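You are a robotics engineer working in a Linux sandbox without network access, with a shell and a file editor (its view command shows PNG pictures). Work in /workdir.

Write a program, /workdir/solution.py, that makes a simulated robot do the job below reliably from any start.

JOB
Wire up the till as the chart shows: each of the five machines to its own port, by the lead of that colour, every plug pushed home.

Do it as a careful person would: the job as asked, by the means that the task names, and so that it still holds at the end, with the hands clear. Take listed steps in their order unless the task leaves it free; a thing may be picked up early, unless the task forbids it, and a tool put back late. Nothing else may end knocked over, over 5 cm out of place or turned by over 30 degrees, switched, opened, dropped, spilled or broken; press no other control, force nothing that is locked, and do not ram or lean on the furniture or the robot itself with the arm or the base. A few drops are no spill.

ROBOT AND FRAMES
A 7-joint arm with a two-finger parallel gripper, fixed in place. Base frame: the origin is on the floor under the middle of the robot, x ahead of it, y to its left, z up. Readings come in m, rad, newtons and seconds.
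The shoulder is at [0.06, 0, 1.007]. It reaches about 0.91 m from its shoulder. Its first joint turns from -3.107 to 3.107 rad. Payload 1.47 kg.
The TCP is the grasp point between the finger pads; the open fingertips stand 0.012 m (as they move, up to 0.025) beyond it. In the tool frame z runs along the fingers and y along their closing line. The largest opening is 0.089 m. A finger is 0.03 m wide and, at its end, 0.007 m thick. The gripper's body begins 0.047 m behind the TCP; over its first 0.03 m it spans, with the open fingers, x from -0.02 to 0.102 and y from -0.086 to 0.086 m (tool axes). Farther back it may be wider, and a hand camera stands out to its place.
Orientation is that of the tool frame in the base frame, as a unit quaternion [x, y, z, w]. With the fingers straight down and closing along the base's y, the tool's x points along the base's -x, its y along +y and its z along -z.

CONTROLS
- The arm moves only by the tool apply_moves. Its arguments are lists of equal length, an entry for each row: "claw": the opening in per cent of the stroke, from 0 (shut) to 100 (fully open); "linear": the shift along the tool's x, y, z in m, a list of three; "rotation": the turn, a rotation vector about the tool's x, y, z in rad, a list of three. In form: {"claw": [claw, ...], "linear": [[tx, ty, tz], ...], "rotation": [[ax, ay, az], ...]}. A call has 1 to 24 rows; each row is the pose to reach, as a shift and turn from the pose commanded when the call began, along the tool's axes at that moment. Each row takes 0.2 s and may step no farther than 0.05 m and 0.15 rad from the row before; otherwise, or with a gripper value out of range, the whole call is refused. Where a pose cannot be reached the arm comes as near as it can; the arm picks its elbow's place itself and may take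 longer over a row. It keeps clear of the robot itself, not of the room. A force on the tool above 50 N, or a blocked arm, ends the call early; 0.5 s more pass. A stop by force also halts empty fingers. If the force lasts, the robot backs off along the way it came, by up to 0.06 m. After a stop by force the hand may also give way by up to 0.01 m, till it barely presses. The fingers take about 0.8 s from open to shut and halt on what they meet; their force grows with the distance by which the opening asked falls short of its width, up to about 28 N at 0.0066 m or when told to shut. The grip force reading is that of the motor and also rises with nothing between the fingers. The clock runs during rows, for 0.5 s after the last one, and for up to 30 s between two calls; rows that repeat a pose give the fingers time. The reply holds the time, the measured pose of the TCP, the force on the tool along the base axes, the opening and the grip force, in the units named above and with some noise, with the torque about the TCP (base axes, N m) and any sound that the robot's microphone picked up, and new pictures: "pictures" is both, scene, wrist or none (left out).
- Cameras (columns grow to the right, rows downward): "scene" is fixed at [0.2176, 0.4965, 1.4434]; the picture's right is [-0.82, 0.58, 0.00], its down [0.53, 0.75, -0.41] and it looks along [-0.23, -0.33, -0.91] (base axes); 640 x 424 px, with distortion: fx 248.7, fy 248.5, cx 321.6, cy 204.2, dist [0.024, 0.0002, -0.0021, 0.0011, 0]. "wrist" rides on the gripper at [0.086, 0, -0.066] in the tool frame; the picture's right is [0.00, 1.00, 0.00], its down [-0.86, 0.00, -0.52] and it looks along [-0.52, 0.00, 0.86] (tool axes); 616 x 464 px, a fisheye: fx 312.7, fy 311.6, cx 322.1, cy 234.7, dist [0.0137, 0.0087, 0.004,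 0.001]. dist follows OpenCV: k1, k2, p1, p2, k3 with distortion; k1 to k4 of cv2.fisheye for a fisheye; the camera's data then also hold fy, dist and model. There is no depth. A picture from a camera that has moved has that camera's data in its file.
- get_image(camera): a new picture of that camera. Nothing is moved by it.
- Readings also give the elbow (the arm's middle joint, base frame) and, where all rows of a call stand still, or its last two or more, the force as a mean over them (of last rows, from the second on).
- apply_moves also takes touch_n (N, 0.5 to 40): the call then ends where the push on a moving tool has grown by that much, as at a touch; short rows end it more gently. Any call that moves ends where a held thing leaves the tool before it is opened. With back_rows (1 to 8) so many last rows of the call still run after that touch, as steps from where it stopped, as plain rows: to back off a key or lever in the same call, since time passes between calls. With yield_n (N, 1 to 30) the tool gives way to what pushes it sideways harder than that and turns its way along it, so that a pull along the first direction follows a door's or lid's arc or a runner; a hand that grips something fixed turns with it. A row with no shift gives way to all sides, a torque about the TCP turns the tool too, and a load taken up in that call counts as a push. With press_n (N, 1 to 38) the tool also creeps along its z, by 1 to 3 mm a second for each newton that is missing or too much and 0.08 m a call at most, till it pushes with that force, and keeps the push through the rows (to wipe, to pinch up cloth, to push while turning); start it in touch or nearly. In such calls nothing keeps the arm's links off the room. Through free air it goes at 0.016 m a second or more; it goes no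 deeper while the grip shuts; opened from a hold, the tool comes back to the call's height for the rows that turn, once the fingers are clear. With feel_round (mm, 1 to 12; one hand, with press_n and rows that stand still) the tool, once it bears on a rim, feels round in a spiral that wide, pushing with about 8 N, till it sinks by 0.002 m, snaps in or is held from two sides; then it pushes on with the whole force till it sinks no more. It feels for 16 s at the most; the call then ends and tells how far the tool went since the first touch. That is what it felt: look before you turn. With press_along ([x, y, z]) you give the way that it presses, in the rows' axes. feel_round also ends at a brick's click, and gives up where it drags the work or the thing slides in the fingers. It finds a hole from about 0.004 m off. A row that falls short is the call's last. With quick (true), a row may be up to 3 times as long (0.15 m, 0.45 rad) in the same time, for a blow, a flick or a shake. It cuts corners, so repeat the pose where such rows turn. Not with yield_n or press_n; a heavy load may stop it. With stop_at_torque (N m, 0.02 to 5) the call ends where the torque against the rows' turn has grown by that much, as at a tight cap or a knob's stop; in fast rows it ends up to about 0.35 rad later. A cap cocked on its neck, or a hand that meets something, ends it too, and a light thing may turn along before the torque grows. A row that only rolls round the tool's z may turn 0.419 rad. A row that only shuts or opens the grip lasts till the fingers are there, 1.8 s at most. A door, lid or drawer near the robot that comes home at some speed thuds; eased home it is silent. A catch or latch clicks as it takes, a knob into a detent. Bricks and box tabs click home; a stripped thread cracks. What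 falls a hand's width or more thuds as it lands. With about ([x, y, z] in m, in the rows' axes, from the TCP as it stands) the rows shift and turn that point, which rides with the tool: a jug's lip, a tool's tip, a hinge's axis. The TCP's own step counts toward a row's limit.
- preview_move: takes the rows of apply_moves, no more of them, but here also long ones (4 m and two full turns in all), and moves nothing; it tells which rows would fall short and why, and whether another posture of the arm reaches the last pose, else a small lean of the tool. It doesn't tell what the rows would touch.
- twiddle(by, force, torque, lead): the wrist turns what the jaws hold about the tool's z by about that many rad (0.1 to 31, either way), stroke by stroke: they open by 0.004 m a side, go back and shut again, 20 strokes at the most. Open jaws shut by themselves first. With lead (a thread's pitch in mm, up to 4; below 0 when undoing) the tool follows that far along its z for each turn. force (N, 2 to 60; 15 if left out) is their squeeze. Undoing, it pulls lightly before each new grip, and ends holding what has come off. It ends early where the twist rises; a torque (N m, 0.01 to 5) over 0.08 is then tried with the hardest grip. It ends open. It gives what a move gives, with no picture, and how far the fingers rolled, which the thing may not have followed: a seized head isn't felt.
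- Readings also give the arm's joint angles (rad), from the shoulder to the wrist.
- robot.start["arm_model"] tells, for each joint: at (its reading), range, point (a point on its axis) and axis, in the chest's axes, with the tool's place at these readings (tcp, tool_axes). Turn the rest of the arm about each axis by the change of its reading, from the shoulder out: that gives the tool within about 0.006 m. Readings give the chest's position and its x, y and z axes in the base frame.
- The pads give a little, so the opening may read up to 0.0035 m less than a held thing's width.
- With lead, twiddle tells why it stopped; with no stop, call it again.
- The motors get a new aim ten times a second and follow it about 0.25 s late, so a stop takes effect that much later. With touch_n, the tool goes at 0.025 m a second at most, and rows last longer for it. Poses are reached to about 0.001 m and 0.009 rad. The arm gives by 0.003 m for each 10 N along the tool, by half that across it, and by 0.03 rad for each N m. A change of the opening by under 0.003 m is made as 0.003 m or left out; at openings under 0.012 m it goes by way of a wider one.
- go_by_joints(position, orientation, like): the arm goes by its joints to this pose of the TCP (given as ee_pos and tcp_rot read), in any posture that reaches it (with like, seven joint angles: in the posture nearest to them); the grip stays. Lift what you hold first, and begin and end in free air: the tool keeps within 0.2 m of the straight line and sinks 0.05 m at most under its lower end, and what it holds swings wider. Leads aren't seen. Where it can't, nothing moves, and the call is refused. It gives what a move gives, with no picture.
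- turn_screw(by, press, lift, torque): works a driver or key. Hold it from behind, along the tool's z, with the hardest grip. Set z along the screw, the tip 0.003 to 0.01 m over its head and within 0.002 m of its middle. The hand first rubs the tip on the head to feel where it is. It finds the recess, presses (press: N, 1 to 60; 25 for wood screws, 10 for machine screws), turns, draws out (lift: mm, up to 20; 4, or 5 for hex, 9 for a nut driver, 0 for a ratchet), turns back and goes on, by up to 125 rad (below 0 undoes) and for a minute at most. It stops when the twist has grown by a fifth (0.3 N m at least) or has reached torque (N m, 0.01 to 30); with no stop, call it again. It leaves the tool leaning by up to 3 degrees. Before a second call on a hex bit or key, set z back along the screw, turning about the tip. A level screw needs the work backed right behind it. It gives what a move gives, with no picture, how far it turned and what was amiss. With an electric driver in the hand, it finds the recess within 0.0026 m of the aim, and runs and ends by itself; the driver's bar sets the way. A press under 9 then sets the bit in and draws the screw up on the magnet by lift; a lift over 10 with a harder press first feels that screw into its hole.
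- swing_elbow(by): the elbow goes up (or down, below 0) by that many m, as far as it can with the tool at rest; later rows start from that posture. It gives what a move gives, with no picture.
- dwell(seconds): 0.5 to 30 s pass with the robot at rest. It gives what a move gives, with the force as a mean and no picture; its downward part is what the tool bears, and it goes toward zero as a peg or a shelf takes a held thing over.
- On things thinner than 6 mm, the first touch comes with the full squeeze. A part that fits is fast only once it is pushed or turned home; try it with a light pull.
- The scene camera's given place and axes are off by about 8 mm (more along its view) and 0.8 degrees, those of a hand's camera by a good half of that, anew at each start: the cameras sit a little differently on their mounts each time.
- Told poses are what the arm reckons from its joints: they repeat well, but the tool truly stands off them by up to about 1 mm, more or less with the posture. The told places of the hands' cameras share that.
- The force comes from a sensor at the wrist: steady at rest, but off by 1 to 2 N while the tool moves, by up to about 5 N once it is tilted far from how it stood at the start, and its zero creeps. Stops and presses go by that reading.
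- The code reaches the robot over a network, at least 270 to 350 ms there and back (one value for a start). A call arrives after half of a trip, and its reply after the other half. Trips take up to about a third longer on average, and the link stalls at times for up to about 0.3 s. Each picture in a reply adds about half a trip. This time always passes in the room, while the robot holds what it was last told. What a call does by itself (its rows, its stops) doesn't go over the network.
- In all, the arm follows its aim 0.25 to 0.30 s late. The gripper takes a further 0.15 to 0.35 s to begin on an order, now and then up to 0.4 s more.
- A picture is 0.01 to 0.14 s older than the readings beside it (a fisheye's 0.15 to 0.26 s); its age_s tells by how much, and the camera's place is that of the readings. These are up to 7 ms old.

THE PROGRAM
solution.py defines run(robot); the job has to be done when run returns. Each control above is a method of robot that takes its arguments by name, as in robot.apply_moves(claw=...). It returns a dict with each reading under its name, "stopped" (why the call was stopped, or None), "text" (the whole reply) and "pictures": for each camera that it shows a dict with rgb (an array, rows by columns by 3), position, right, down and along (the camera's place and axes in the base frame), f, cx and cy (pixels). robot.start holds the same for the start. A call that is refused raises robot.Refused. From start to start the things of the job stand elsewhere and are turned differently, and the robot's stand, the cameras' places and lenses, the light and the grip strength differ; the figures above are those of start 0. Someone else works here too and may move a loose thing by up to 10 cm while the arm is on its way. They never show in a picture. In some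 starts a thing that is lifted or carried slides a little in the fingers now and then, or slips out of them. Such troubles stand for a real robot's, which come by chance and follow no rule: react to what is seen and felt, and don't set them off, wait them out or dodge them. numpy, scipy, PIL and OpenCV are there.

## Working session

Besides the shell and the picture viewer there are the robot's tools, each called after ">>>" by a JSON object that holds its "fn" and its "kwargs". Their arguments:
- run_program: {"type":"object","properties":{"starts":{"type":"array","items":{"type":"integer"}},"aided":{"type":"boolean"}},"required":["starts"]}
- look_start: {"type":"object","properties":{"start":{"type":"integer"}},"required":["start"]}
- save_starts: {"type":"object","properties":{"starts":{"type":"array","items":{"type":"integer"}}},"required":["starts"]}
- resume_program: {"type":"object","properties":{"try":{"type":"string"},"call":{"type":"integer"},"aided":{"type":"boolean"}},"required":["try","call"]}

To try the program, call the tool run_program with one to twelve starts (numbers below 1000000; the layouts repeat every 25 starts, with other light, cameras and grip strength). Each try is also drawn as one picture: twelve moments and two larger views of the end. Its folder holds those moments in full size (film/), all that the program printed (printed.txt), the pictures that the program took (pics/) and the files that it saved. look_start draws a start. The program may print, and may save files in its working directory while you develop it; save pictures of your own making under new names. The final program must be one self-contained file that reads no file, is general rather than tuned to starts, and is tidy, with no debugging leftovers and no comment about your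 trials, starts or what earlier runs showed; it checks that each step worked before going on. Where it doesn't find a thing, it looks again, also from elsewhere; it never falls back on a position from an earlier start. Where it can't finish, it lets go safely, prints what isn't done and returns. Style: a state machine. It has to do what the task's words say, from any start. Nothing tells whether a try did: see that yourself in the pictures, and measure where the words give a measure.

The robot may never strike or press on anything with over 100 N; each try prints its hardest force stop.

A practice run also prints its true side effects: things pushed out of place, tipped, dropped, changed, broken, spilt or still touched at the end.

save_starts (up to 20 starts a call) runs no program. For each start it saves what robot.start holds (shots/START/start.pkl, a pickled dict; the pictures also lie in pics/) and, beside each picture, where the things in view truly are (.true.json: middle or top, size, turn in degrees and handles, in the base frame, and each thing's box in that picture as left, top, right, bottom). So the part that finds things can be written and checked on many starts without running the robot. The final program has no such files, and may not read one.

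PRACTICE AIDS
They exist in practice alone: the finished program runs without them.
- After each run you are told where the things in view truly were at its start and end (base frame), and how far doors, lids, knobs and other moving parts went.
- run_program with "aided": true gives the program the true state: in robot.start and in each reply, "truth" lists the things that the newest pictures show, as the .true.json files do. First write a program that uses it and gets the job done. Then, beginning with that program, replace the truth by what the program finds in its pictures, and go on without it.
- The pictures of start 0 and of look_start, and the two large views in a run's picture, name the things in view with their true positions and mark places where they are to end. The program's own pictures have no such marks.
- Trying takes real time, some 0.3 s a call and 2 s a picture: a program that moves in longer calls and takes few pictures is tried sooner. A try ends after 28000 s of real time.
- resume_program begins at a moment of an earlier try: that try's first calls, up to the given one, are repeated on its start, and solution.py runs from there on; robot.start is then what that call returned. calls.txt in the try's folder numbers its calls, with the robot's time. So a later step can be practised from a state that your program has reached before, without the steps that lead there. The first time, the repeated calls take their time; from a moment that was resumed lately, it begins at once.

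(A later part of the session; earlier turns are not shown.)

View /workdir/v/k.png

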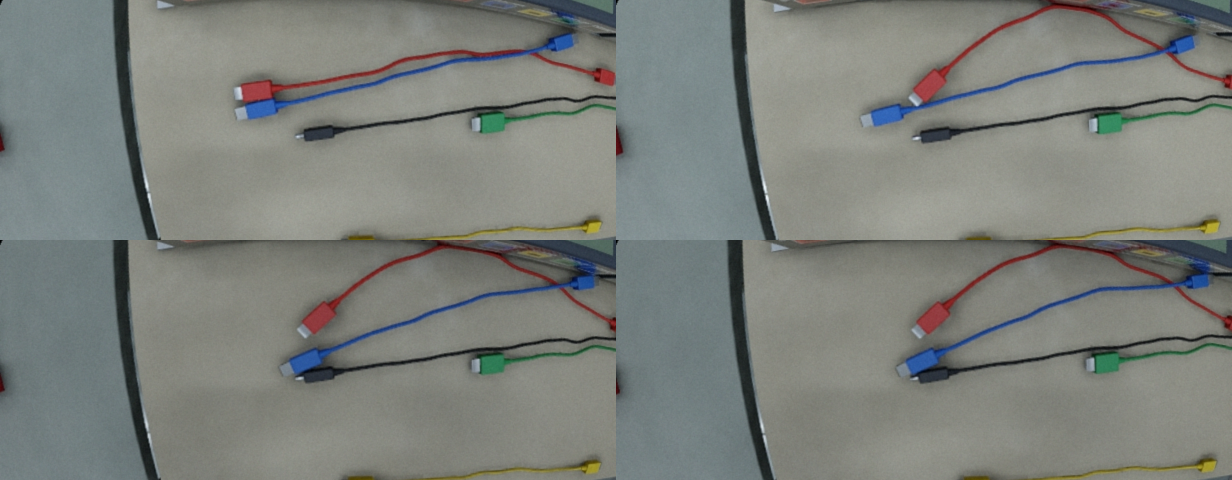

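```bash
cd /workdir && ./mk.sh && wc -l geo.py see.py arm.py job.py dev.py solution.py && cat mk.sh && cat geo.py
```

```text
1146 solution.py
   285 geo.py
   206 see.py
    88 arm.py
   494 job.py
    73 dev.py
  1146 solution.py
  2292 total
#!/bin/bash
cd /workdir; if [ "$1" = final ]; then cat geo.py see.py arm.py job.py > solution.py; else cat geo.py see.py arm.py job.py dev.py > solution.py; fi
python -m py_compile solution.py && wc -l solution.py
"""Wires up the till: plugs each lead into its machine and into the till's port of the same colour.

Places are given in the frame of the machine row: s runs along it to the left, d out from its face
towards the robot, h up from the table. A pose is (s, d, h, yaw, lean, roll); yaw 0 faces the machines.
"""
from collections import Counter, namedtuple
from itertools import product

import cv2
import numpy as np
from scipy.optimize import least_squares
from scipy.spatial.transform import Rotation

UP = np.array([0.0, 0.0, 1.0])
OUT = np.array([0.0, 1.0, 0.0])

# The equipment. A port's shade is that of its machine's face; its lean lets the hand clear the machine.
Port = namedtuple("Port", "machine colour s shade lean")
PORTS = [Port("scanner", "red", 0.315, 0.15, 0.55), Port("printer", "blue", 0.190, 0.6, 0.38),
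         Port("till", "red", 0.086, 0.15, 0.2), Port("till", "blue", 0.043, 0.15, 0.12),
         Port("till", "yellow", 0.0, 0.15, 0.12), Port("till", "green", -0.043, 0.15, 0.12),
         Port("till", "black", -0.086, 0.15, 0.12), Port("card reader", "yellow", -0.165, 0.2, 0.12),
         Port("display", "green", -0.2525, 0.15, 0.42), Port("battery", "black", -0.348, 0.45, 0.3)]
Lead = namedtuple("Lead", "length width nose socket paint")
LEADS = {"red": Lead(0.424, 0.018, 0.009, (0.0135, 0.006), (0.7, 0.12, 0.1)),
         "blue": Lead(0.346, 0.016, 0.013, (0.013, 0.009), (0.12, 0.25, 0.7)),
         "yellow": Lead(0.360, 0.018, 0.009, (0.0135, 0.006), (0.75, 0.62, 0.08)),
         "green": Lead(0.405, 0.021, 0.009, (0.0155, 0.006), (0.1, 0.5, 0.22)),
         "black": Lead(0.457, 0.012, 0.010, (0.005, 0.005), (0.12, 0.12, 0.12))}
PORT_HEIGHT = 0.038
PLUG_LENGTH, PLUG_HEIGHT, SLEEVE_WIDTH = 0.030, 0.012, 0.008
USUAL_TABLE_HEIGHT = 0.74
# Boxes round the machines and their rail: least and greatest s, d and h.
MACHINES = [(0.28, 0.35, -0.12, 0.0, 0.0, 0.08), (0.285, 0.345, -0.10, -0.027, 0.0, 0.138),
            (0.13, 0.25, -0.16, 0.0, 0.0, 0.112), (0.135, 0.245, -0.16, -0.012, 0.0, 0.12),
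            (-0.11, 0.11, -0.16, 0.0, 0.0, 0.076), (-0.2, -0.13, -0.16, 0.0, 0.0, 0.066),
            (-0.287, -0.218, -0.1, 0.0, 0.0, 0.066), (-0.305, -0.2, -0.1, -0.055, 0.0, 0.225),
            (-0.39, -0.307, -0.16, 0.0, 0.0, 0.116), (-0.41, 0.38, -0.17, 0.003, 0.0, 0.007)]

# The hand.
STROKE = 0.089
FINGER_TIP, FINGER_WIDTH, FINGER_THICKNESS = 0.025, 0.030, 0.007
CAMERA = np.array([0.086, 0.0, -0.066])
FINGERS_DOWN = np.array([[0.0, -1.0, 0.0], [-1.0, 0.0, 0.0], [0.0, 0.0, -1.0]])


# ---------------------------------------------------------------- geometry

def rot(vector):
    return Rotation.from_rotvec(vector).as_matrix()


def rotvec(matrix):
    return Rotation.from_matrix(matrix).as_rotvec()


def wrap(angle):
    return (angle + np.pi) % (2 * np.pi) - np.pi


def heading(yaw):
    return np.array([np.sin(yaw), -np.cos(yaw), 0.0])


def yaw_of(vector):
    return np.arctan2(vector[..., 0], -vector[..., 1])


def tool_axes(yaw, lean, roll):
    """The camera's side of the hand looks along yaw; lean tips the fingers that way, roll to the left of it."""
    return Rotation.from_euler("ZYX", [yaw, -roll, -lean]).as_matrix() @ FINGERS_DOWN


def pose_placing(point, place, yaw, lean=0.0, roll=0.0):
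    """The pose that brings a point of the hand (tool frame) to a place."""
    return np.r_[place - tool_axes(yaw, lean, roll) @ point, yaw, lean, roll]


def shifted(pose, shift):
    return np.r_[pose[:3] + shift, pose[3:]]


def tilted(pose, pivot, angle):
    """The pose, leaning farther by an angle about a place."""
    return pose_placing(tool_axes(*pose[3:]).T @ (pivot - pose[:3]), pivot, pose[3], pose[4] + angle, pose[5])


def distance(a, b):
    return np.linalg.norm(a[..., :2] - b[..., :2], axis=-1)


def port_place(port):
    return np.array([port.s, 0.0, PORT_HEIGHT])


def partner(port):
    return next(other for other in PORTS if other.colour == port.colour and other != port)


def seated_box(port):
    """The box round a plug in this port."""
    half = LEADS[port.colour].width / 2
    return port.s - half, port.s + half, 0.0, PLUG_LENGTH + 0.005, PORT_HEIGHT - PLUG_HEIGHT / 2, PORT_HEIGHT + PLUG_HEIGHT / 2


class Row:
    """Where the machine row stands in the base frame."""

    def __init__(self, x, y, z, yaw):
        self.origin, self.yaw = np.array([x, y, z]), yaw
        self.axes = rot(UP * (yaw + np.pi / 2))

    def to_base(self, p, R):
        return self.origin + self.axes @ p, self.axes @ R

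    def from_base(self, p, R):
        return self.axes.T @ (p - self.origin), self.axes.T @ R


BASE = Row(0.0, 0.0, USUAL_TABLE_HEIGHT, -np.pi / 2)


def hand_parts(opening):
    """The hand as convex parts, each a list of corners in the tool frame."""
    def prism(x0, x1, outline):
        return np.array([(x, y, z) for x in (x0, x1) for y, z in outline])

    parts = [prism(-0.027, 0.027, [(-0.053, -0.047), (0.053, -0.047), (-0.053, -0.08), (0.053, -0.08)]),
             prism(-0.038, 0.038, [(-0.053, -0.09), (0.053, -0.09), (-0.055, -0.19), (0.055, -0.19)]),
             prism(-0.061, -0.03, [(-0.02, -0.08), (0.02, -0.08), (-0.02, -0.12), (0.02, -0.12)]),
             prism(0.07, 0.103, [(-0.017, -0.047), (0.017, -0.047), (-0.017, -0.095), (0.017, -0.095)])]
    rise = 0.013 * (opening / STROKE) ** 3
    finger = [(0.015, [(0, FINGER_TIP), (0.007, FINGER_TIP), (0, 0.008), (0.007, 0.008)]),
              (0.016, [(0, 0.008), (0.013, 0.008), (0, -0.03), (0.018, -0.02)]),
              (0.012, [(0.018, -0.02), (0.052, -0.04), (0.052, -0.056), (0.0, -0.05)])]
    for side in (1, -1):
        for x, outline in finger:
            parts.append(prism(-x, x, [(side * (opening / 2 + y), z - rise) for y, z in outline]))
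    return parts


def hand_points(pose, opening):
    """Points all over the hand."""
    shares = np.linspace(0, 1, 7)[:, None, None]
    i, j = np.triu_indices(8, 1)
    points = np.concatenate([(part[i] * shares + part[j] * (1 - shares)).reshape(-1, 3) for part in hand_parts(opening)])
    return pose[:3] + points @ tool_axes(*pose[3:]).T


def clearance(pose, opening, boxes):
    """How far the hand keeps from these boxes."""
    points, boxes = hand_points(pose, opening)[:, None], np.array(boxes)
    return np.maximum(boxes[:, 0::2] - points, points - boxes[:, 1::2]).max(2).min()


def raised(pose, opening, height):
    """The pose, raised where need be so that the hand keeps this high over the table."""
    return shifted(pose, UP * max(height - hand_points(pose, opening)[:, 2].min(), 0.0))


# ---------------------------------------------------------------- finding the row

class View:
    """A picture of the wrist camera. mount is the camera's shift and turn from its told place."""

    def __init__(self, reply, row, mount):
        picture = reply["pictures"]["wrist"]
        self.rgb, self.opening = picture["rgb"], reply["grip_width"]
        axes = np.stack([picture["right"], picture["down"], picture["along"]], 1)
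        self.told = np.array(picture["position"]), Rotation.from_matrix(axes).as_matrix()
        self.told_tool = np.array(reply["ee_pos"]), Rotation.from_quat(reply["tcp_rot"]).as_matrix()
        self.f, self.c = np.array([picture["f"], picture["fy"]]), np.array([picture["cx"], picture["cy"]])
        self.k = np.array(picture["dist"])
        self.place(row, mount)

    def place(self, row, mount):
        p, R = self.told
        self.p, self.R = row.from_base(p + R @ mount[:3], R @ rot(mount[3:]))
        self.tool = row.from_base(*self.told_tool)

    def stretch(self, angle):
        a, k = angle * angle, self.k
        return 1 + a * (k[0] + a * (k[1] + a * (k[2] + a * k[3])))

    def project(self, points):
        local = (points - self.p) @ self.R
        radius = np.maximum(np.hypot(local[..., 0], local[..., 1]), 1e-9)
        angle = np.arctan2(radius, local[..., 2])
        return local[..., :2] * (angle * self.stretch(angle) / radius)[..., None] * self.f + self.c

    def ray(self, pixel):
        offset = (pixel - self.c) / self.f
        angle = radius = max(np.linalg.norm(offset), 1e-9)
        for _ in range(8):
            angle = radius / self.stretch(angle)
        return self.R @ np.r_[offset * np.sin(angle) / radius, np.cos(angle)]

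    def sample(self, image, points, interpolation=cv2.INTER_LINEAR):
        pixels = self.project(points).astype(np.float32)
        return cv2.remap(image, pixels[..., 0], pixels[..., 1], interpolation)


def coloured_spots(view):
    """Yields the colour and place of each small coloured patch, supposing it to lie at the ports' height."""
    h, s, v = np.moveaxis(cv2.cvtColor(view.rgb, cv2.COLOR_RGB2HSV).astype(int), -1, 0)
    masks = {"red": (s > 100) & ((h < 9) | (h > 168)), "yellow": (s > 110) & (h > 17) & (h < 36),
             "green": (s > 95) & (h > 50) & (h < 87), "blue": (s > 115) & (h > 101) & (h < 122)}
    for colour, mask in masks.items():
        mask = cv2.morphologyEx((mask & (v > 35)).astype(np.uint8), cv2.MORPH_CLOSE, np.ones((3, 3), np.uint8))
        _, _, stats, centres = cv2.connectedComponentsWithStats(mask)
        for stat, centre in zip(stats[1:], centres[1:]):
            ray = view.ray(centre)
            if stat[4] >= 6 and ray[2] < -0.3:
                depth = (PORT_HEIGHT - view.p[2]) / ray[2]
                if max(stat[2:4]) * depth / view.f[0] < 0.05:
                    yield colour, (view.p + ray * depth)[:2]


def spot_row(view):
    """The row whose ports best fit the coloured spots in a view placed in the base's axes, and about how many fit."""
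    found = list(coloured_spots(view))
    best, best_score = None, 0.0
    if not found:
        return best, best_score
    spots, along = np.array([place for _, place in found]), np.array([port.s for port in PORTS])
    alike = np.array([[colour == port.colour for port in PORTS] for colour, _ in found])
    pairs = np.argwhere(alike)
    for i, a in pairs:
        for j, b in pairs:
            span, line = along[a] - along[b], spots[i] - spots[j]
            if span < 0.08 or abs(np.hypot(*line) - span) > 0.006 + 0.04 * span:
                continue
            left = line / np.hypot(*line)
            origin = (spots[i] + spots[j] - left * (along[a] + along[b])) / 2
            miss = np.linalg.norm(spots[:, None] - (origin + along[:, None] * left), axis=2)
            score = np.exp(-0.5 * (np.where(alike, miss, 1.0).min(0) / 0.008) ** 2).sum()
            if score > best_score and 0.3 < origin @ [left[1], -left[0]] < 0.9:
                best, best_score = Row(*origin, USUAL_TABLE_HEIGHT, np.arctan2(-left[0], left[1])), score
    return best, best_score


def match_port(view, port, search):
    """The pixel where a port shows, within search (m) of where it is expected, or None."""
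    cell, lead, guess = 0.00025, LEADS[port.colour], port_place(port)
    depth, pixel = np.linalg.norm(guess - view.p), view.project(guess)
    if (pixel < 20).any() or (pixel > np.array(view.rgb.shape[1::-1]) - 20).any() or view.p[1] < 0.33 * depth:
        return None
    n = int(search / cell)
    S, H = np.meshgrid(np.arange(-72 - n, 73 + n) * cell, np.arange(-54 - n, 55 + n) * cell)
    pattern = np.full((109, 145, 3), port.shade, np.float32)
    for (w, h), paint in (((0.029, 0.023), (0.7,) * 3), ((0.0266, 0.0206), lead.paint), (lead.socket, (0.08,) * 3)):
        cover = np.clip(0.5 - np.maximum(abs(S) - w / 2, abs(H) - h / 2) / cell, 0, 1)[n:-n, n:-n, None]
        pattern += (cover * (paint - pattern)).astype(np.float32)
    pattern = cv2.GaussianBlur(pattern, (0, 0), max(1.0, 0.9 * depth / view.f[0] / cell))
    patch = view.sample(view.rgb, guess + np.stack([S, 0 * S, H], -1), cv2.INTER_CUBIC).astype(np.float32) / 255
    score = cv2.matchTemplate(*(a - cv2.GaussianBlur(a, (0, 0), 10) for a in (patch, pattern)), cv2.TM_CCOEFF_NORMED)
    r, c = np.unravel_index(score.argmax(), score.shape)
    if score[r, c] < 0.7 or not (0 < r < 2 * n and 0 < c < 2 * n):
        return None
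    ds, dh = (0.5 * (a - b) / (a - 2 * top + b) for a, top, b in (score[r, c - 1:c + 2], score[r - 1:r + 2, c]))
    return view.project(guess + cell * np.array([c - n + ds, 0, r - n + dh]))


def calibrate(views, row, mount, height_doubt, searches):
    """Fits the row's place and the camera's mount to the ports seen. Gives None where too few of them fit."""
    x, height = np.r_[mount, row.origin, row.yaw], row.origin[2]

    def misfit(x):
        for view in views:
            view.place(Row(*x[6:]), x[:6])
        errors = [view.project(port_place(port)) - pixel for view, port, pixel in seen]
        return np.concatenate(errors + [x[:3] / 0.01, x[3:6] / 0.02, [(x[8] - height) / height_doubt]])

    for search in searches:
        seen = []
        misfit(x)
        sightings = [(view, port, match_port(view, port, search)) for view in views for port in PORTS]
        seen = [sighting for sighting in sightings if sighting[2] is not None]
        if len(seen) < 10:
            return None
        x = least_squares(misfit, x, loss="soft_l1", f_scale=0.5, x_scale=0.001).x
    if np.median(abs(misfit(x))) > 0.6 or len({port for _, port, _ in seen}) < 7:
        return None
    return Row(*x[6:]), x[:6]
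```

```bash
cd /workdir && cat see.py
```

```text
# ---------------------------------------------------------------- finding plugs and cables

CELL, CABLE_STEP = 0.001, 0.006
CORNER = np.array([-0.52, -0.03])
GRID = np.stack(np.meshgrid(CORNER[0] + CELL * np.arange(1000), CORNER[1] + CELL * np.arange(380), [0.0], indexing="ij"), -1)[:, :, 0]
TABLE, UNSEEN = "table", "unseen"
CODES = {name: code for code, name in enumerate([UNSEEN, TABLE, *LEADS])}
# Each paint's direction in log(red / green) and log(blue / green), counted from the table's colour, and its least strength.
HUES = {"red": ((0.995, 0.1), 0.27), "blue": ((-0.7, 0.715), 0.45), "yellow": ((0.05, -1.0), 0.27), "green": ((-0.96, -0.29), 0.25)}
Plug = namedtuple("Plug", "colour place yaw pitch score")


def cell_of(place):
    return np.clip(np.rint((place[..., :2] - CORNER) / CELL).astype(int), 0, np.array(GRID.shape[:2]) - 1)


def disc(radius):
    return cv2.getStructuringElement(cv2.MORPH_ELLIPSE, (2 * radius + 1,) * 2)


def unhidden(view):
    """The part of the picture that the hand leaves free."""
    free = np.zeros(view.rgb.shape[:2], np.uint8)
    cv2.circle(free, np.rint(view.c).astype(int).tolist(), int(1.05 * view.f[0]), 1, -1)
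    p, R = view.tool
    for part in hand_parts(view.opening)[4:]:
        cv2.fillConvexPoly(free, cv2.convexHull(np.rint(view.project(p + part @ R.T)).astype(np.int32)), 0)
    free[-20:] = 0
    return cv2.erode(free, disc(4), borderValue=0)


class Map:
    """What a view shows at a level above the table, cell by cell: a lead's colour, the table, or nothing."""

    def __init__(self, view, level=PLUG_HEIGHT / 2):
        self.eye, self.level = view.p, level
        points = GRID + level * UP
        s, d = GRID[..., 0], GRID[..., 1]
        seen = (view.sample(unhidden(view), points, cv2.INTER_NEAREST) > 0) & (d > 0.005)
        seen &= np.linalg.norm(points - view.p, axis=2) < 1.9 * (view.p[2] - level)
        light = np.log(cv2.GaussianBlur(view.sample(view.rgb, points).astype(np.float32), (0, 0), 0.6) + 8)
        light -= np.median(light[seen & (abs(s) < 0.4) & (d < 0.28)], axis=0)
        tint = light[..., (0, 2)] - light[..., 1:2]
        bright = light.mean(2)
        self.codes = np.full(seen.shape, CODES[TABLE], np.uint8)
        for colour, (hue, least) in HUES.items():
            self.codes[tint @ hue > np.maximum(least, 0.88 * np.linalg.norm(tint, axis=2))] = CODES[colour]
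        plain = self.codes == CODES[TABLE]
        ground = np.where(seen & plain & (bright > -0.7), bright, 0.0)
        dark = cv2.medianBlur(np.clip(128 + 100 * ground, 0, 255).astype(np.uint8), 45) / 100 - 1.28 - bright
        black = (cv2.erode(plain.astype(np.uint8), disc(2)) > 0) & (dark > 0.15) & (dark + tint @ (-1.2, 1.8) > 0.62)
        self.codes[black | plain & (dark > 0.6) & (cv2.dilate(black.astype(np.uint8), disc(2)) > 0)] = CODES["black"]
        bare = seen & (np.linalg.norm(tint, axis=2) < 0.08) & (bright > -0.6)
        _, parts, stats, _ = cv2.connectedComponentsWithStats(cv2.morphologyEx(bare.astype(np.uint8), cv2.MORPH_OPEN, disc(4)))
        top = np.isin(parts, np.unique(parts[(parts > 0) & (abs(s) < 0.39) & (d < 0.29)]))
        hull = cv2.convexHull(np.argwhere(top | (abs(s) < 0.39) & (d < 0.28))[:, ::-1].astype(np.int32))
        self.codes[~seen | (cv2.fillConvexPoly(np.zeros(seen.shape, np.uint8), hull, 1) == 0)] = CODES[UNSEEN]

    def patch(self, place, yaw, length, width):
        """The cells of a rectangle."""
        a, b = np.meshgrid(*(np.linspace(-size / 2, size / 2, round(size / CELL) + 1) for size in (length, width)))
        cells = cell_of(place + a[..., None] * heading(yaw) + b[..., None] * heading(yaw + np.pi / 2))
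        return self.codes[cells[..., 0], cells[..., 1]]

    def shadow_of(self, points):
        """Where points above or below the level show on it."""
        return self.eye + (points - self.eye) * ((self.level - self.eye[2]) / (points[:, 2] - self.eye[2]))[:, None]

    def blot(self, box):
        """Marks what a box hides as unseen."""
        corners = np.array([(s, d, h) for s in box[0:2] for d in box[2:4] for h in box[4:6]])
        outline = cv2.convexHull(cell_of(self.shadow_of(corners))[:, ::-1].astype(np.int32))
        cv2.fillConvexPoly(self.codes, outline, CODES[UNSEEN])
        cv2.polylines(self.codes, [outline], True, CODES[UNSEEN], 4)

    def fill_in(self, other):
        self.codes = np.where(self.codes == CODES[UNSEEN], other.codes, self.codes)

    def match(self, plug, reach):
        """How well a plug's outline fits the cells of its colour, for each shift by up to reach cells."""
        half, size, width = 40, 81, LEADS[plug.colour].width
        i, j = cell_of(plug.place)
        patch = np.pad(self.codes, half + reach)[i:i + size + 2 * reach, j:j + size + 2 * reach]
        axes = tool_axes(plug.yaw, plug.pitch, 0.0)

        def outline(back, front, across, high):
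            corners = np.array([(a, b, c) for a in (back, front) for b in (-across / 2, across / 2) for c in (-high / 2, high / 2)])
            cells = (self.shadow_of(plug.place + corners @ axes.T) - plug.place)[:, 1::-1] / CELL + half
            fine = cv2.fillConvexPoly(np.zeros((4 * size, 4 * size), np.float32), cv2.convexHull(np.rint(4 * cells + 1.5).astype(np.int32)), 1.0)
            return cv2.resize(fine, (size, size), interpolation=cv2.INTER_AREA)

        body = outline(-PLUG_LENGTH / 2, PLUG_LENGTH / 2, width, PLUG_HEIGHT - 0.002)
        tail = outline(-0.038, -0.019, 0.002, 0.002)
        rim = cv2.dilate(body, disc(4)) * (1 - body) * (1 - outline(-0.03, 0.0, 0.009, 0.006))
        weight = 0.85 * (body - rim) / (body.sum() + rim.sum()) + 0.15 * tail / tail.sum()
        evidence = (patch == CODES[plug.colour]).astype(np.float32) - (patch == CODES[TABLE])
        return cv2.matchTemplate(evidence, weight, cv2.TM_CCORR)

    def plugs(self, colour):
        """The plugs of a colour, supposing them to lie flat on the table."""
        mask = cv2.morphologyEx((self.codes == CODES[colour]).astype(np.uint8), cv2.MORPH_CLOSE, disc(2))
        _, _, stats, centres = cv2.connectedComponentsWithStats(cv2.morphologyEx(mask, cv2.MORPH_OPEN, disc(4)))
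        found = []
        for stat, centre in zip(stats[1:], centres[1:]):
            if 100 < stat[4] < 1500:
                rough = fit_plug([self], colour, CORNER + centre[::-1] * CELL, 12, np.arange(-np.pi, np.pi, np.pi / 12))
                found.append(fit_plug([self], colour, rough.place, 3, rough.yaw + np.arange(-0.21, 0.22, 0.03)))
        return [plug for plug in found if plug.score > 0.45]

    def cable(self, plug):
        """Points along the cable behind a plug, each with the yaw that leads back towards the plug."""
        own = cv2.blur((self.codes == CODES[plug.colour]).astype(np.float32), (3, 3))
        turns, ahead = np.linspace(-0.4, 0.4, 17), np.arange(1, 21)[:, None] * CELL
        place, yaw, points = plug.place - heading(plug.yaw) * PLUG_LENGTH / 2, plug.yaw, []
        while len(points) < 50:
            support = [own[tuple(cell_of(place - ahead * heading(yaw + turn)).T)].mean() - 0.1 * abs(turn) for turn in turns]
            if max(support) < 0.15 and len(points) > 4:
                break
            yaw += turns[np.argmax(support)]
            place = place - CABLE_STEP * heading(yaw)
            points.append((place, yaw))
        return points

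    def crowded(self, colour, place, yaw, length, width):
        """Whether another lead shows where the fingers would stand round a thing of this length and width."""
        codes = self.patch(place, yaw, length, width + 0.026)
        return ((codes > CODES[TABLE]) & (codes != CODES[colour])).sum() > 20

    def hidden(self, plug):
        """Whether a part of a plug's top doesn't show."""
        codes = self.patch(plug.place, plug.yaw, PLUG_LENGTH - 0.006, LEADS[plug.colour].width - 0.004)
        return (codes == CODES[plug.colour]).mean() < 0.96

    def free_spot(self, near, colour=TABLE, allowed=True):
        """A place with room round it, close to near. Only the given colour may lie there."""
        free = (self.codes == CODES[TABLE]) | (self.codes == CODES[colour])
        room = cv2.distanceTransform(cv2.morphologyEx(free.astype(np.uint8), cv2.MORPH_CLOSE, disc(1)), cv2.DIST_L2, 3) * CELL
        allowed = allowed & (abs(GRID[..., 0] + 0.02) < 0.38) & (abs(GRID[..., 1] - 0.165) < 0.08)
        merit = np.minimum(room, 0.038) - 0.12 * distance(GRID, near) - 1.0 * ~allowed
        return GRID[np.unravel_index(merit.argmax(), merit.shape)]

    def seat_gap(self, port):
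        """How far the plug in a port stands out from home, or None if there is no plug. For a map at the ports' level."""
        i, j = cell_of(np.array([port.s, 0.0]))
        widths = (self.codes[i - 18:i + 19, j:j + 60] == CODES[port.colour]).sum(0)
        body = np.percentile(widths[17:28], 75)
        if body < 0.85 * LEADS[port.colour].width / CELL:
            return None
        # The plug's back is where the width drops to that of the cable's sleeve.
        wide = np.clip((widths[27:48] - SLEEVE_WIDTH / CELL) / (body - SLEEVE_WIDTH / CELL) * 2 - 0.5, 0, 1)
        gap = (26.5 + np.minimum.accumulate(wide * (widths[27:48] < body + 6)).sum()) * CELL - PLUG_LENGTH
        return gap if gap < LEADS[port.colour].nose else None


def fit_plug(maps, colour, guess, reach, yaws, pitches=(0.0,), lifts=(0.0,)):
    """The plug near a guess that best fits the maps; in doubt it lies flat. Pitch raises its nose, lift all of it."""
    fits = []
    for yaw, pitch, lift in product(yaws, pitches, lifts):
        height = lift + (PLUG_HEIGHT * np.cos(pitch) + PLUG_LENGTH * abs(np.sin(pitch))) / 2
        plug = Plug(colour, GRID[tuple(cell_of(guess))] + UP * height, yaw, pitch, None)
        scores = np.mean([table.match(plug, reach) for table in maps], axis=0)
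        shift = np.array(np.unravel_index(scores.argmax(), scores.shape)) - reach
        fits.append(plug._replace(place=plug.place + np.r_[shift * CELL, 0], score=scores.max()))
    return max(fits, key=lambda plug: plug.score - 0.025 * (plug.place[2] > PLUG_HEIGHT / 2 + 0.0001))


class Scene:
    """What some views show: the gap of each plug in a port, the loose plugs by colour, and a map of the table."""

    def __init__(self, views, ports):
        self.views, self.gaps = views, {}
        raised = [Map(view, PORT_HEIGHT) for view in views] if ports else []
        for port in ports:
            near = sorted((m for m in raised if abs(m.eye[0] - port.s) < 0.21), key=lambda m: np.linalg.norm(m.eye - port_place(port)))
            gaps = [gap for gap in (m.seat_gap(port) for m in near) if gap is not None]
            if gaps:
                self.gaps[port] = gaps[0]
        maps = [self.map_of(view) for view in views]
        self.loose = {colour: self.best_plugs(maps, colour) for colour in LEADS}
        self.table = maps[0]
        self.table.codes = np.max([table.codes for table in maps], axis=0)

    def map_of(self, view):
        """A map of the table without the plugs that sit in ports."""
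        table = Map(view)
        for port in self.gaps:
            table.blot(seated_box(port))
        return table

    def free_ends(self, colour):
        return sum(port.colour == colour and port not in self.gaps for port in PORTS)

    def best_plugs(self, maps, colour):
        if not self.free_ends(colour):
            return []
        sightings = [(plug.score - 0.5 * distance(plug.place, table.eye), plug) for table in maps for plug in table.plugs(colour)]
        plugs = []
        for _, plug in sorted(sightings, key=lambda sighting: -sighting[0]):
            if all(distance(plug.place, other.place) > 0.025 for other in plugs):
                plugs.append(plug)
        return plugs[:self.free_ends(colour)]

    def obstacles(self):
        return MACHINES + [seated_box(port) for port in self.gaps]
```

```bash
cd /workdir && cat arm.py && cat dev.py
```

```text
# ---------------------------------------------------------------- the arm

class Arm:
    """The robot, moved and read in the row's frame."""

    def __init__(self, robot):
        self.robot, self.reply = robot, robot.start
        self.row, self.mount = BASE, np.zeros(6)
        self.shoulder = np.array(robot.start["arm_model"]["point"][0]) + robot.start["chest position"]
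        self.claw = 100.0

    def bearing(self, place):
        """The yaw in which a place lies from the shoulder."""
        return yaw_of(place - self.row.from_base(self.shoulder, np.eye(3))[0])

    def unwound(self, yaw, place):
        """The same yaw, counted so that the wrist's last joint stays within its range at that place."""
        return self.bearing(place) + wrap(yaw - self.bearing(place))

    @property
    def tool(self):
        return self.row.from_base(np.array(self.reply["ee_pos"]), Rotation.from_quat(self.reply["tcp_rot"]).as_matrix())

    @property
    def pose(self):
        p, R = self.tool
        yaw, roll, lean = Rotation.from_matrix(R @ FINGERS_DOWN.T).as_euler("ZYX")
        return np.r_[p, self.unwound(yaw, p), -lean, -roll]

    def jump(self, pose):
        """Goes to a pose by the joints, into the posture with the elbow up."""
        p, R = self.row.to_base(pose[:3], tool_axes(*pose[3:]))
        bearing = self.bearing(pose[:3])
        like = [wrap(self.row.yaw + bearing), 0.3, 0.0, 2.0, 0.0, 0.9, bearing - pose[3]]
        self.reply = self.robot.go_by_joints(position=p.tolist(), orientation=Rotation.from_matrix(R).as_quat().tolist(), like=like)

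    def send(self, poses, **options):
        """Makes one call, with a row for each pose."""
        p, R = self.tool
        self.reply = self.robot.apply_moves(
            claw=[self.claw] * len(poses), linear=[(R.T @ (pose[:3] - p)).round(6).tolist() for pose in poses],
            rotation=[rotvec(R.T @ tool_axes(*pose[3:])).round(6).tolist() for pose in poses], **options)

    def move(self, *poses, step=0.035, rest=1, **options):
        """Goes through the poses and tells whether it got to the last one."""
        path, last = [], self.pose
        for pose in poses:
            change = pose - last
            rows = int(max(np.linalg.norm(change[:3]) / step, np.linalg.norm(change[3:]) / 0.12)) + 1
            path += [last + change * k / rows for k in range(1, rows + 1)]
            last = pose
        path += [last] * rest
        retries = 3
        while path:
            part, path = (path[:20], path[20:]) if len(path) > 24 else (path, [])
            self.send(part, **options)
            if retries and "robot's body" in (self.reply["stopped"] or self.reply["text"]):
                retries -= 1
                self.raise_elbow()
                path = part[np.linalg.norm((part - self.pose) * [1, 1, 1, 0.3, 0.3, 0.3], axis=1).argmin():] + path
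            elif self.reply["stopped"] or "out of reach" in self.reply["text"]:
                return False
        return True

    def raise_elbow(self):
        """Turning the hand swings the elbow sideways. This takes it up again where it nears the post behind the shoulder."""
        if self.reply["elbow"][0] < self.shoulder[0] - 0.02:
            self.reply = self.robot.swing_elbow(by=0.1)

    def aim_fingers(self, opening):
        """Sets the opening that the fingers take during the next move."""
        self.claw = 100 * opening / STROKE

    def set_fingers(self, opening):
        self.aim_fingers(opening)
        self.send([self.pose] * 4)

    def push(self, newtons, goal):
        """Pushes towards the machines while the hand strains towards a pose, and tells whether something snapped."""
        rows = [self.pose + (goal - self.pose) * min(k / 3, 1) for k in range(1, 9)]
        self.send(rows, press_n=newtons, press_along=(self.tool[1].T @ -OUT).tolist())
        return "snap" in self.reply["text"]

    def look(self):
        self.reply = {**self.reply, **self.robot.get_image(camera="wrist")}
        return View(self.reply, self.row, self.mount)



# ======== development hooks ========
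import pickle,time,traceback,sys
LOG=[]; ARM=[]; OUTF=open('log.txt','w'); SUMMARY=[]
def say(*a): print(*a,file=OUTF,flush=True)
def _swivel(r):
    q=r['joint angles']; return 'q3 %.2f q4 %.2f q7 %.2f'%(q[2],q[3],q[6])
class Spy:
    def __init__(s,robot): s.r=robot; s.n=0; s.start=robot.start; s.Refused=robot.Refused; s.last=robot.start
    def __getattr__(s,name):
        def call(**kw):
            f=sys._getframe(1); tags=[]
            while f and len(tags)<3:
                if f.f_code.co_name not in ('move','send','run','run0','look','call','wrapped'): tags.append(f.f_code.co_name)
                f=f.f_back
                if f and f.f_code.co_name in('run0','run'): break
            try: o=getattr(s.r,name)(**kw)
            except Exception as e: say('REFUSED',name,e); SUMMARY.append('REFUSED'); raise
            s.n+=1; s.last=m={**s.last,**o} if name=='get_image' else o
            arm=ARM[0]; old=arm.reply; arm.reply=m
            opts=' '.join(f'{k}={v}' for k,v in kw.items() if k in('touch_n','press_n','feel_round'))
            if o.get('pictures'):
                LOG.append(dict(m,call=s.n,tag='/'.join(tags),row=np.r_[arm.row.origin,arm.row.yaw],mount=arm.mount,pictures={k:dict(v,rgb=cv2.imencode('.png',v['rgb'])[1]) for k,v in o['pictures'].items()})); say('#%d pic%d %s'%(s.n,len(LOG)-1,'/'.join(tags)))
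                if 'truth' in m and JOB[0].scene: say('   TRUE',' '.join('%s(%d,%d,%d,%d%s)'%(c[:3],*(p*1000).round(),np.degrees(y),'' if abs(t['tilt']-90)<4 else ' t%d'%t['tilt']) for c,p,y,t in true_plugs(m,arm.row) if p[1]>0.0175 or p[2]<0.03))
            if name!='get_image':
                po=arm.pose
                say('#%d %s t%.0f'%(s.n,'/'.join(tags),m['time_s']),(po[:3]*1000).round(1).tolist(),po[3:].round(2).tolist(),'F',arm.force.round(1).tolist(),'w%.1f'%(m['grip_width']*1000),_swivel(m),opts,('STOP '+o['stopped'].replace('the force on the tool changed by as much as was asked','touch').split('; the commanded')[0][:90]) if o.get('stopped') else '',('rel %s'%((po-JOB[0].pose_in_port(0))[:3]*1000).round(1).tolist()) if {'push','find_socket','push_home'}&set(tags) else '')
                for l in o['text'].split('\n'):
                    if l.split(':')[0] not in ('time_s','ee_pos','tcp_rot','force','mean force','moment','grip_width','grasp_force','joint angles','elbow','chest position','chest axes',"joints allow a turn about the tool's z of",'truth','stopped') and not l.startswith(('stopped in row','taken')): say('      ',l[:200])
            arm.reply=old
            return o
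        return call
Arm.force=property(lambda self:self.row.axes.T @ self.reply.get("mean force", self.reply["force"]))
JOB=[]; INJECT=False; RNG=np.random.default_rng()
_init=Job.__init__
def _init2(self,robot): _init(self,robot); ARM[:]=[self.arm]; JOB[:]=[self]
Job.__init__=_init2
def _fmt(p): return '%s(%d,%d,%d|%.2f%s)'%(p.colour[:3],*(p.place[:2]*1000).round(),np.degrees(p.yaw),p.score,' h%.0f t%.0f'%(p.place[2]*1000,90+np.degrees(p.pitch)) if p.place[2]>0.0061 else '')
def _wrap(name):
    fn=getattr(Job,name)
    def wrapped(self):
        if name=='choose':
            say('   SEEN',' '.join(_fmt(p) for c in LEADS for p in self.scene.loose[c]),'GAPS',' '.join('%s/%s:%.1f'%(p.machine[:4],p.colour[:3],g*1000) for p,g in self.scene.gaps.items()),'row',self.arm.row.origin.round(4),self.arm.mount.round(4) if not self.filled else '')
        elif name!='survey':
            say('=====',name,(self.port.machine,self.port.colour) if self.port else '',_fmt(self.plug) if self.plug else '')
            if name=='inspect' and (not SUMMARY or getattr(self,'_lp',None)!=self.port): SUMMARY.append('| %s/%s'%(self.port.machine[:4],self.port.colour[:3])); self._lp=self.port
            if name=='find_socket' and 'truth' in self.arm.reply:
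                r=self.robot.get_image(camera='wrist'); T=[t for t in true_plugs(r,self.arm.row) if t[0]==self.port.colour and abs(t[1][0]-self.port.s)<0.02 and t[1][2]>0.025]; p,R=self.arm.tool
                for t in T: say('   INHAND err',((t[1]-p-R@self.held)*1000).round(1).tolist(),'tilt',t[3]['tilt'],'yaw %.0f'%np.degrees(t[2]))
            if name not in('inspect','carry','find_socket','push_home','let_go','find_row','fit_row','feel_table'): SUMMARY.append(name)
        if INJECT and name=='pick' and self.steps.count('pick')==0:
            self._inj=RNG.choice(5,p=[.2,.22,.33,.125,.125]); self.plug=self.plug._replace(pitch=self.plug.pitch+[0,.13,-.13,0,0][self._inj])
        elif name=='pick': self._inj=0
        if INJECT and name=='carry': self.held=self.held+self.arm.tool[1].T@UP*[0,0,0,.002,-.002][self._inj]
        return fn(self)
    setattr(Job,name,wrapped)
for _n in 'find_row fit_row feel_table survey choose look_closer check inspect put_off draw_out rake tug pick carry find_socket push_home regrip let_go lay_down recover finish'.split():
    if hasattr(Job,_n): _wrap(_n)
def true_plugs(reply,row):
    out=[]
    for t in reply.get('truth',[]):
        if t['name'].endswith(' plug'):
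            out.append((t['name'][:-5],row.from_base(np.array(t['centre']),np.eye(3))[0],wrap(np.radians(t['yaw']+90)-row.yaw),t))
    return out
run0=run
def run(robot):
    spy=Spy(robot)
    try: run0(spy)
    except Exception: traceback.print_exc(file=sys.stdout); traceback.print_exc(file=OUTF)
    finally:
        pickle.dump(dict(log=LOG,mount=ARM[0].mount,row=np.r_[ARM[0].row.origin,ARM[0].row.yaw]),open('log.pkl','wb'))
        print(' '.join(SUMMARY),'t=%d'%spy.last['time_s']); OUTF.flush()
```

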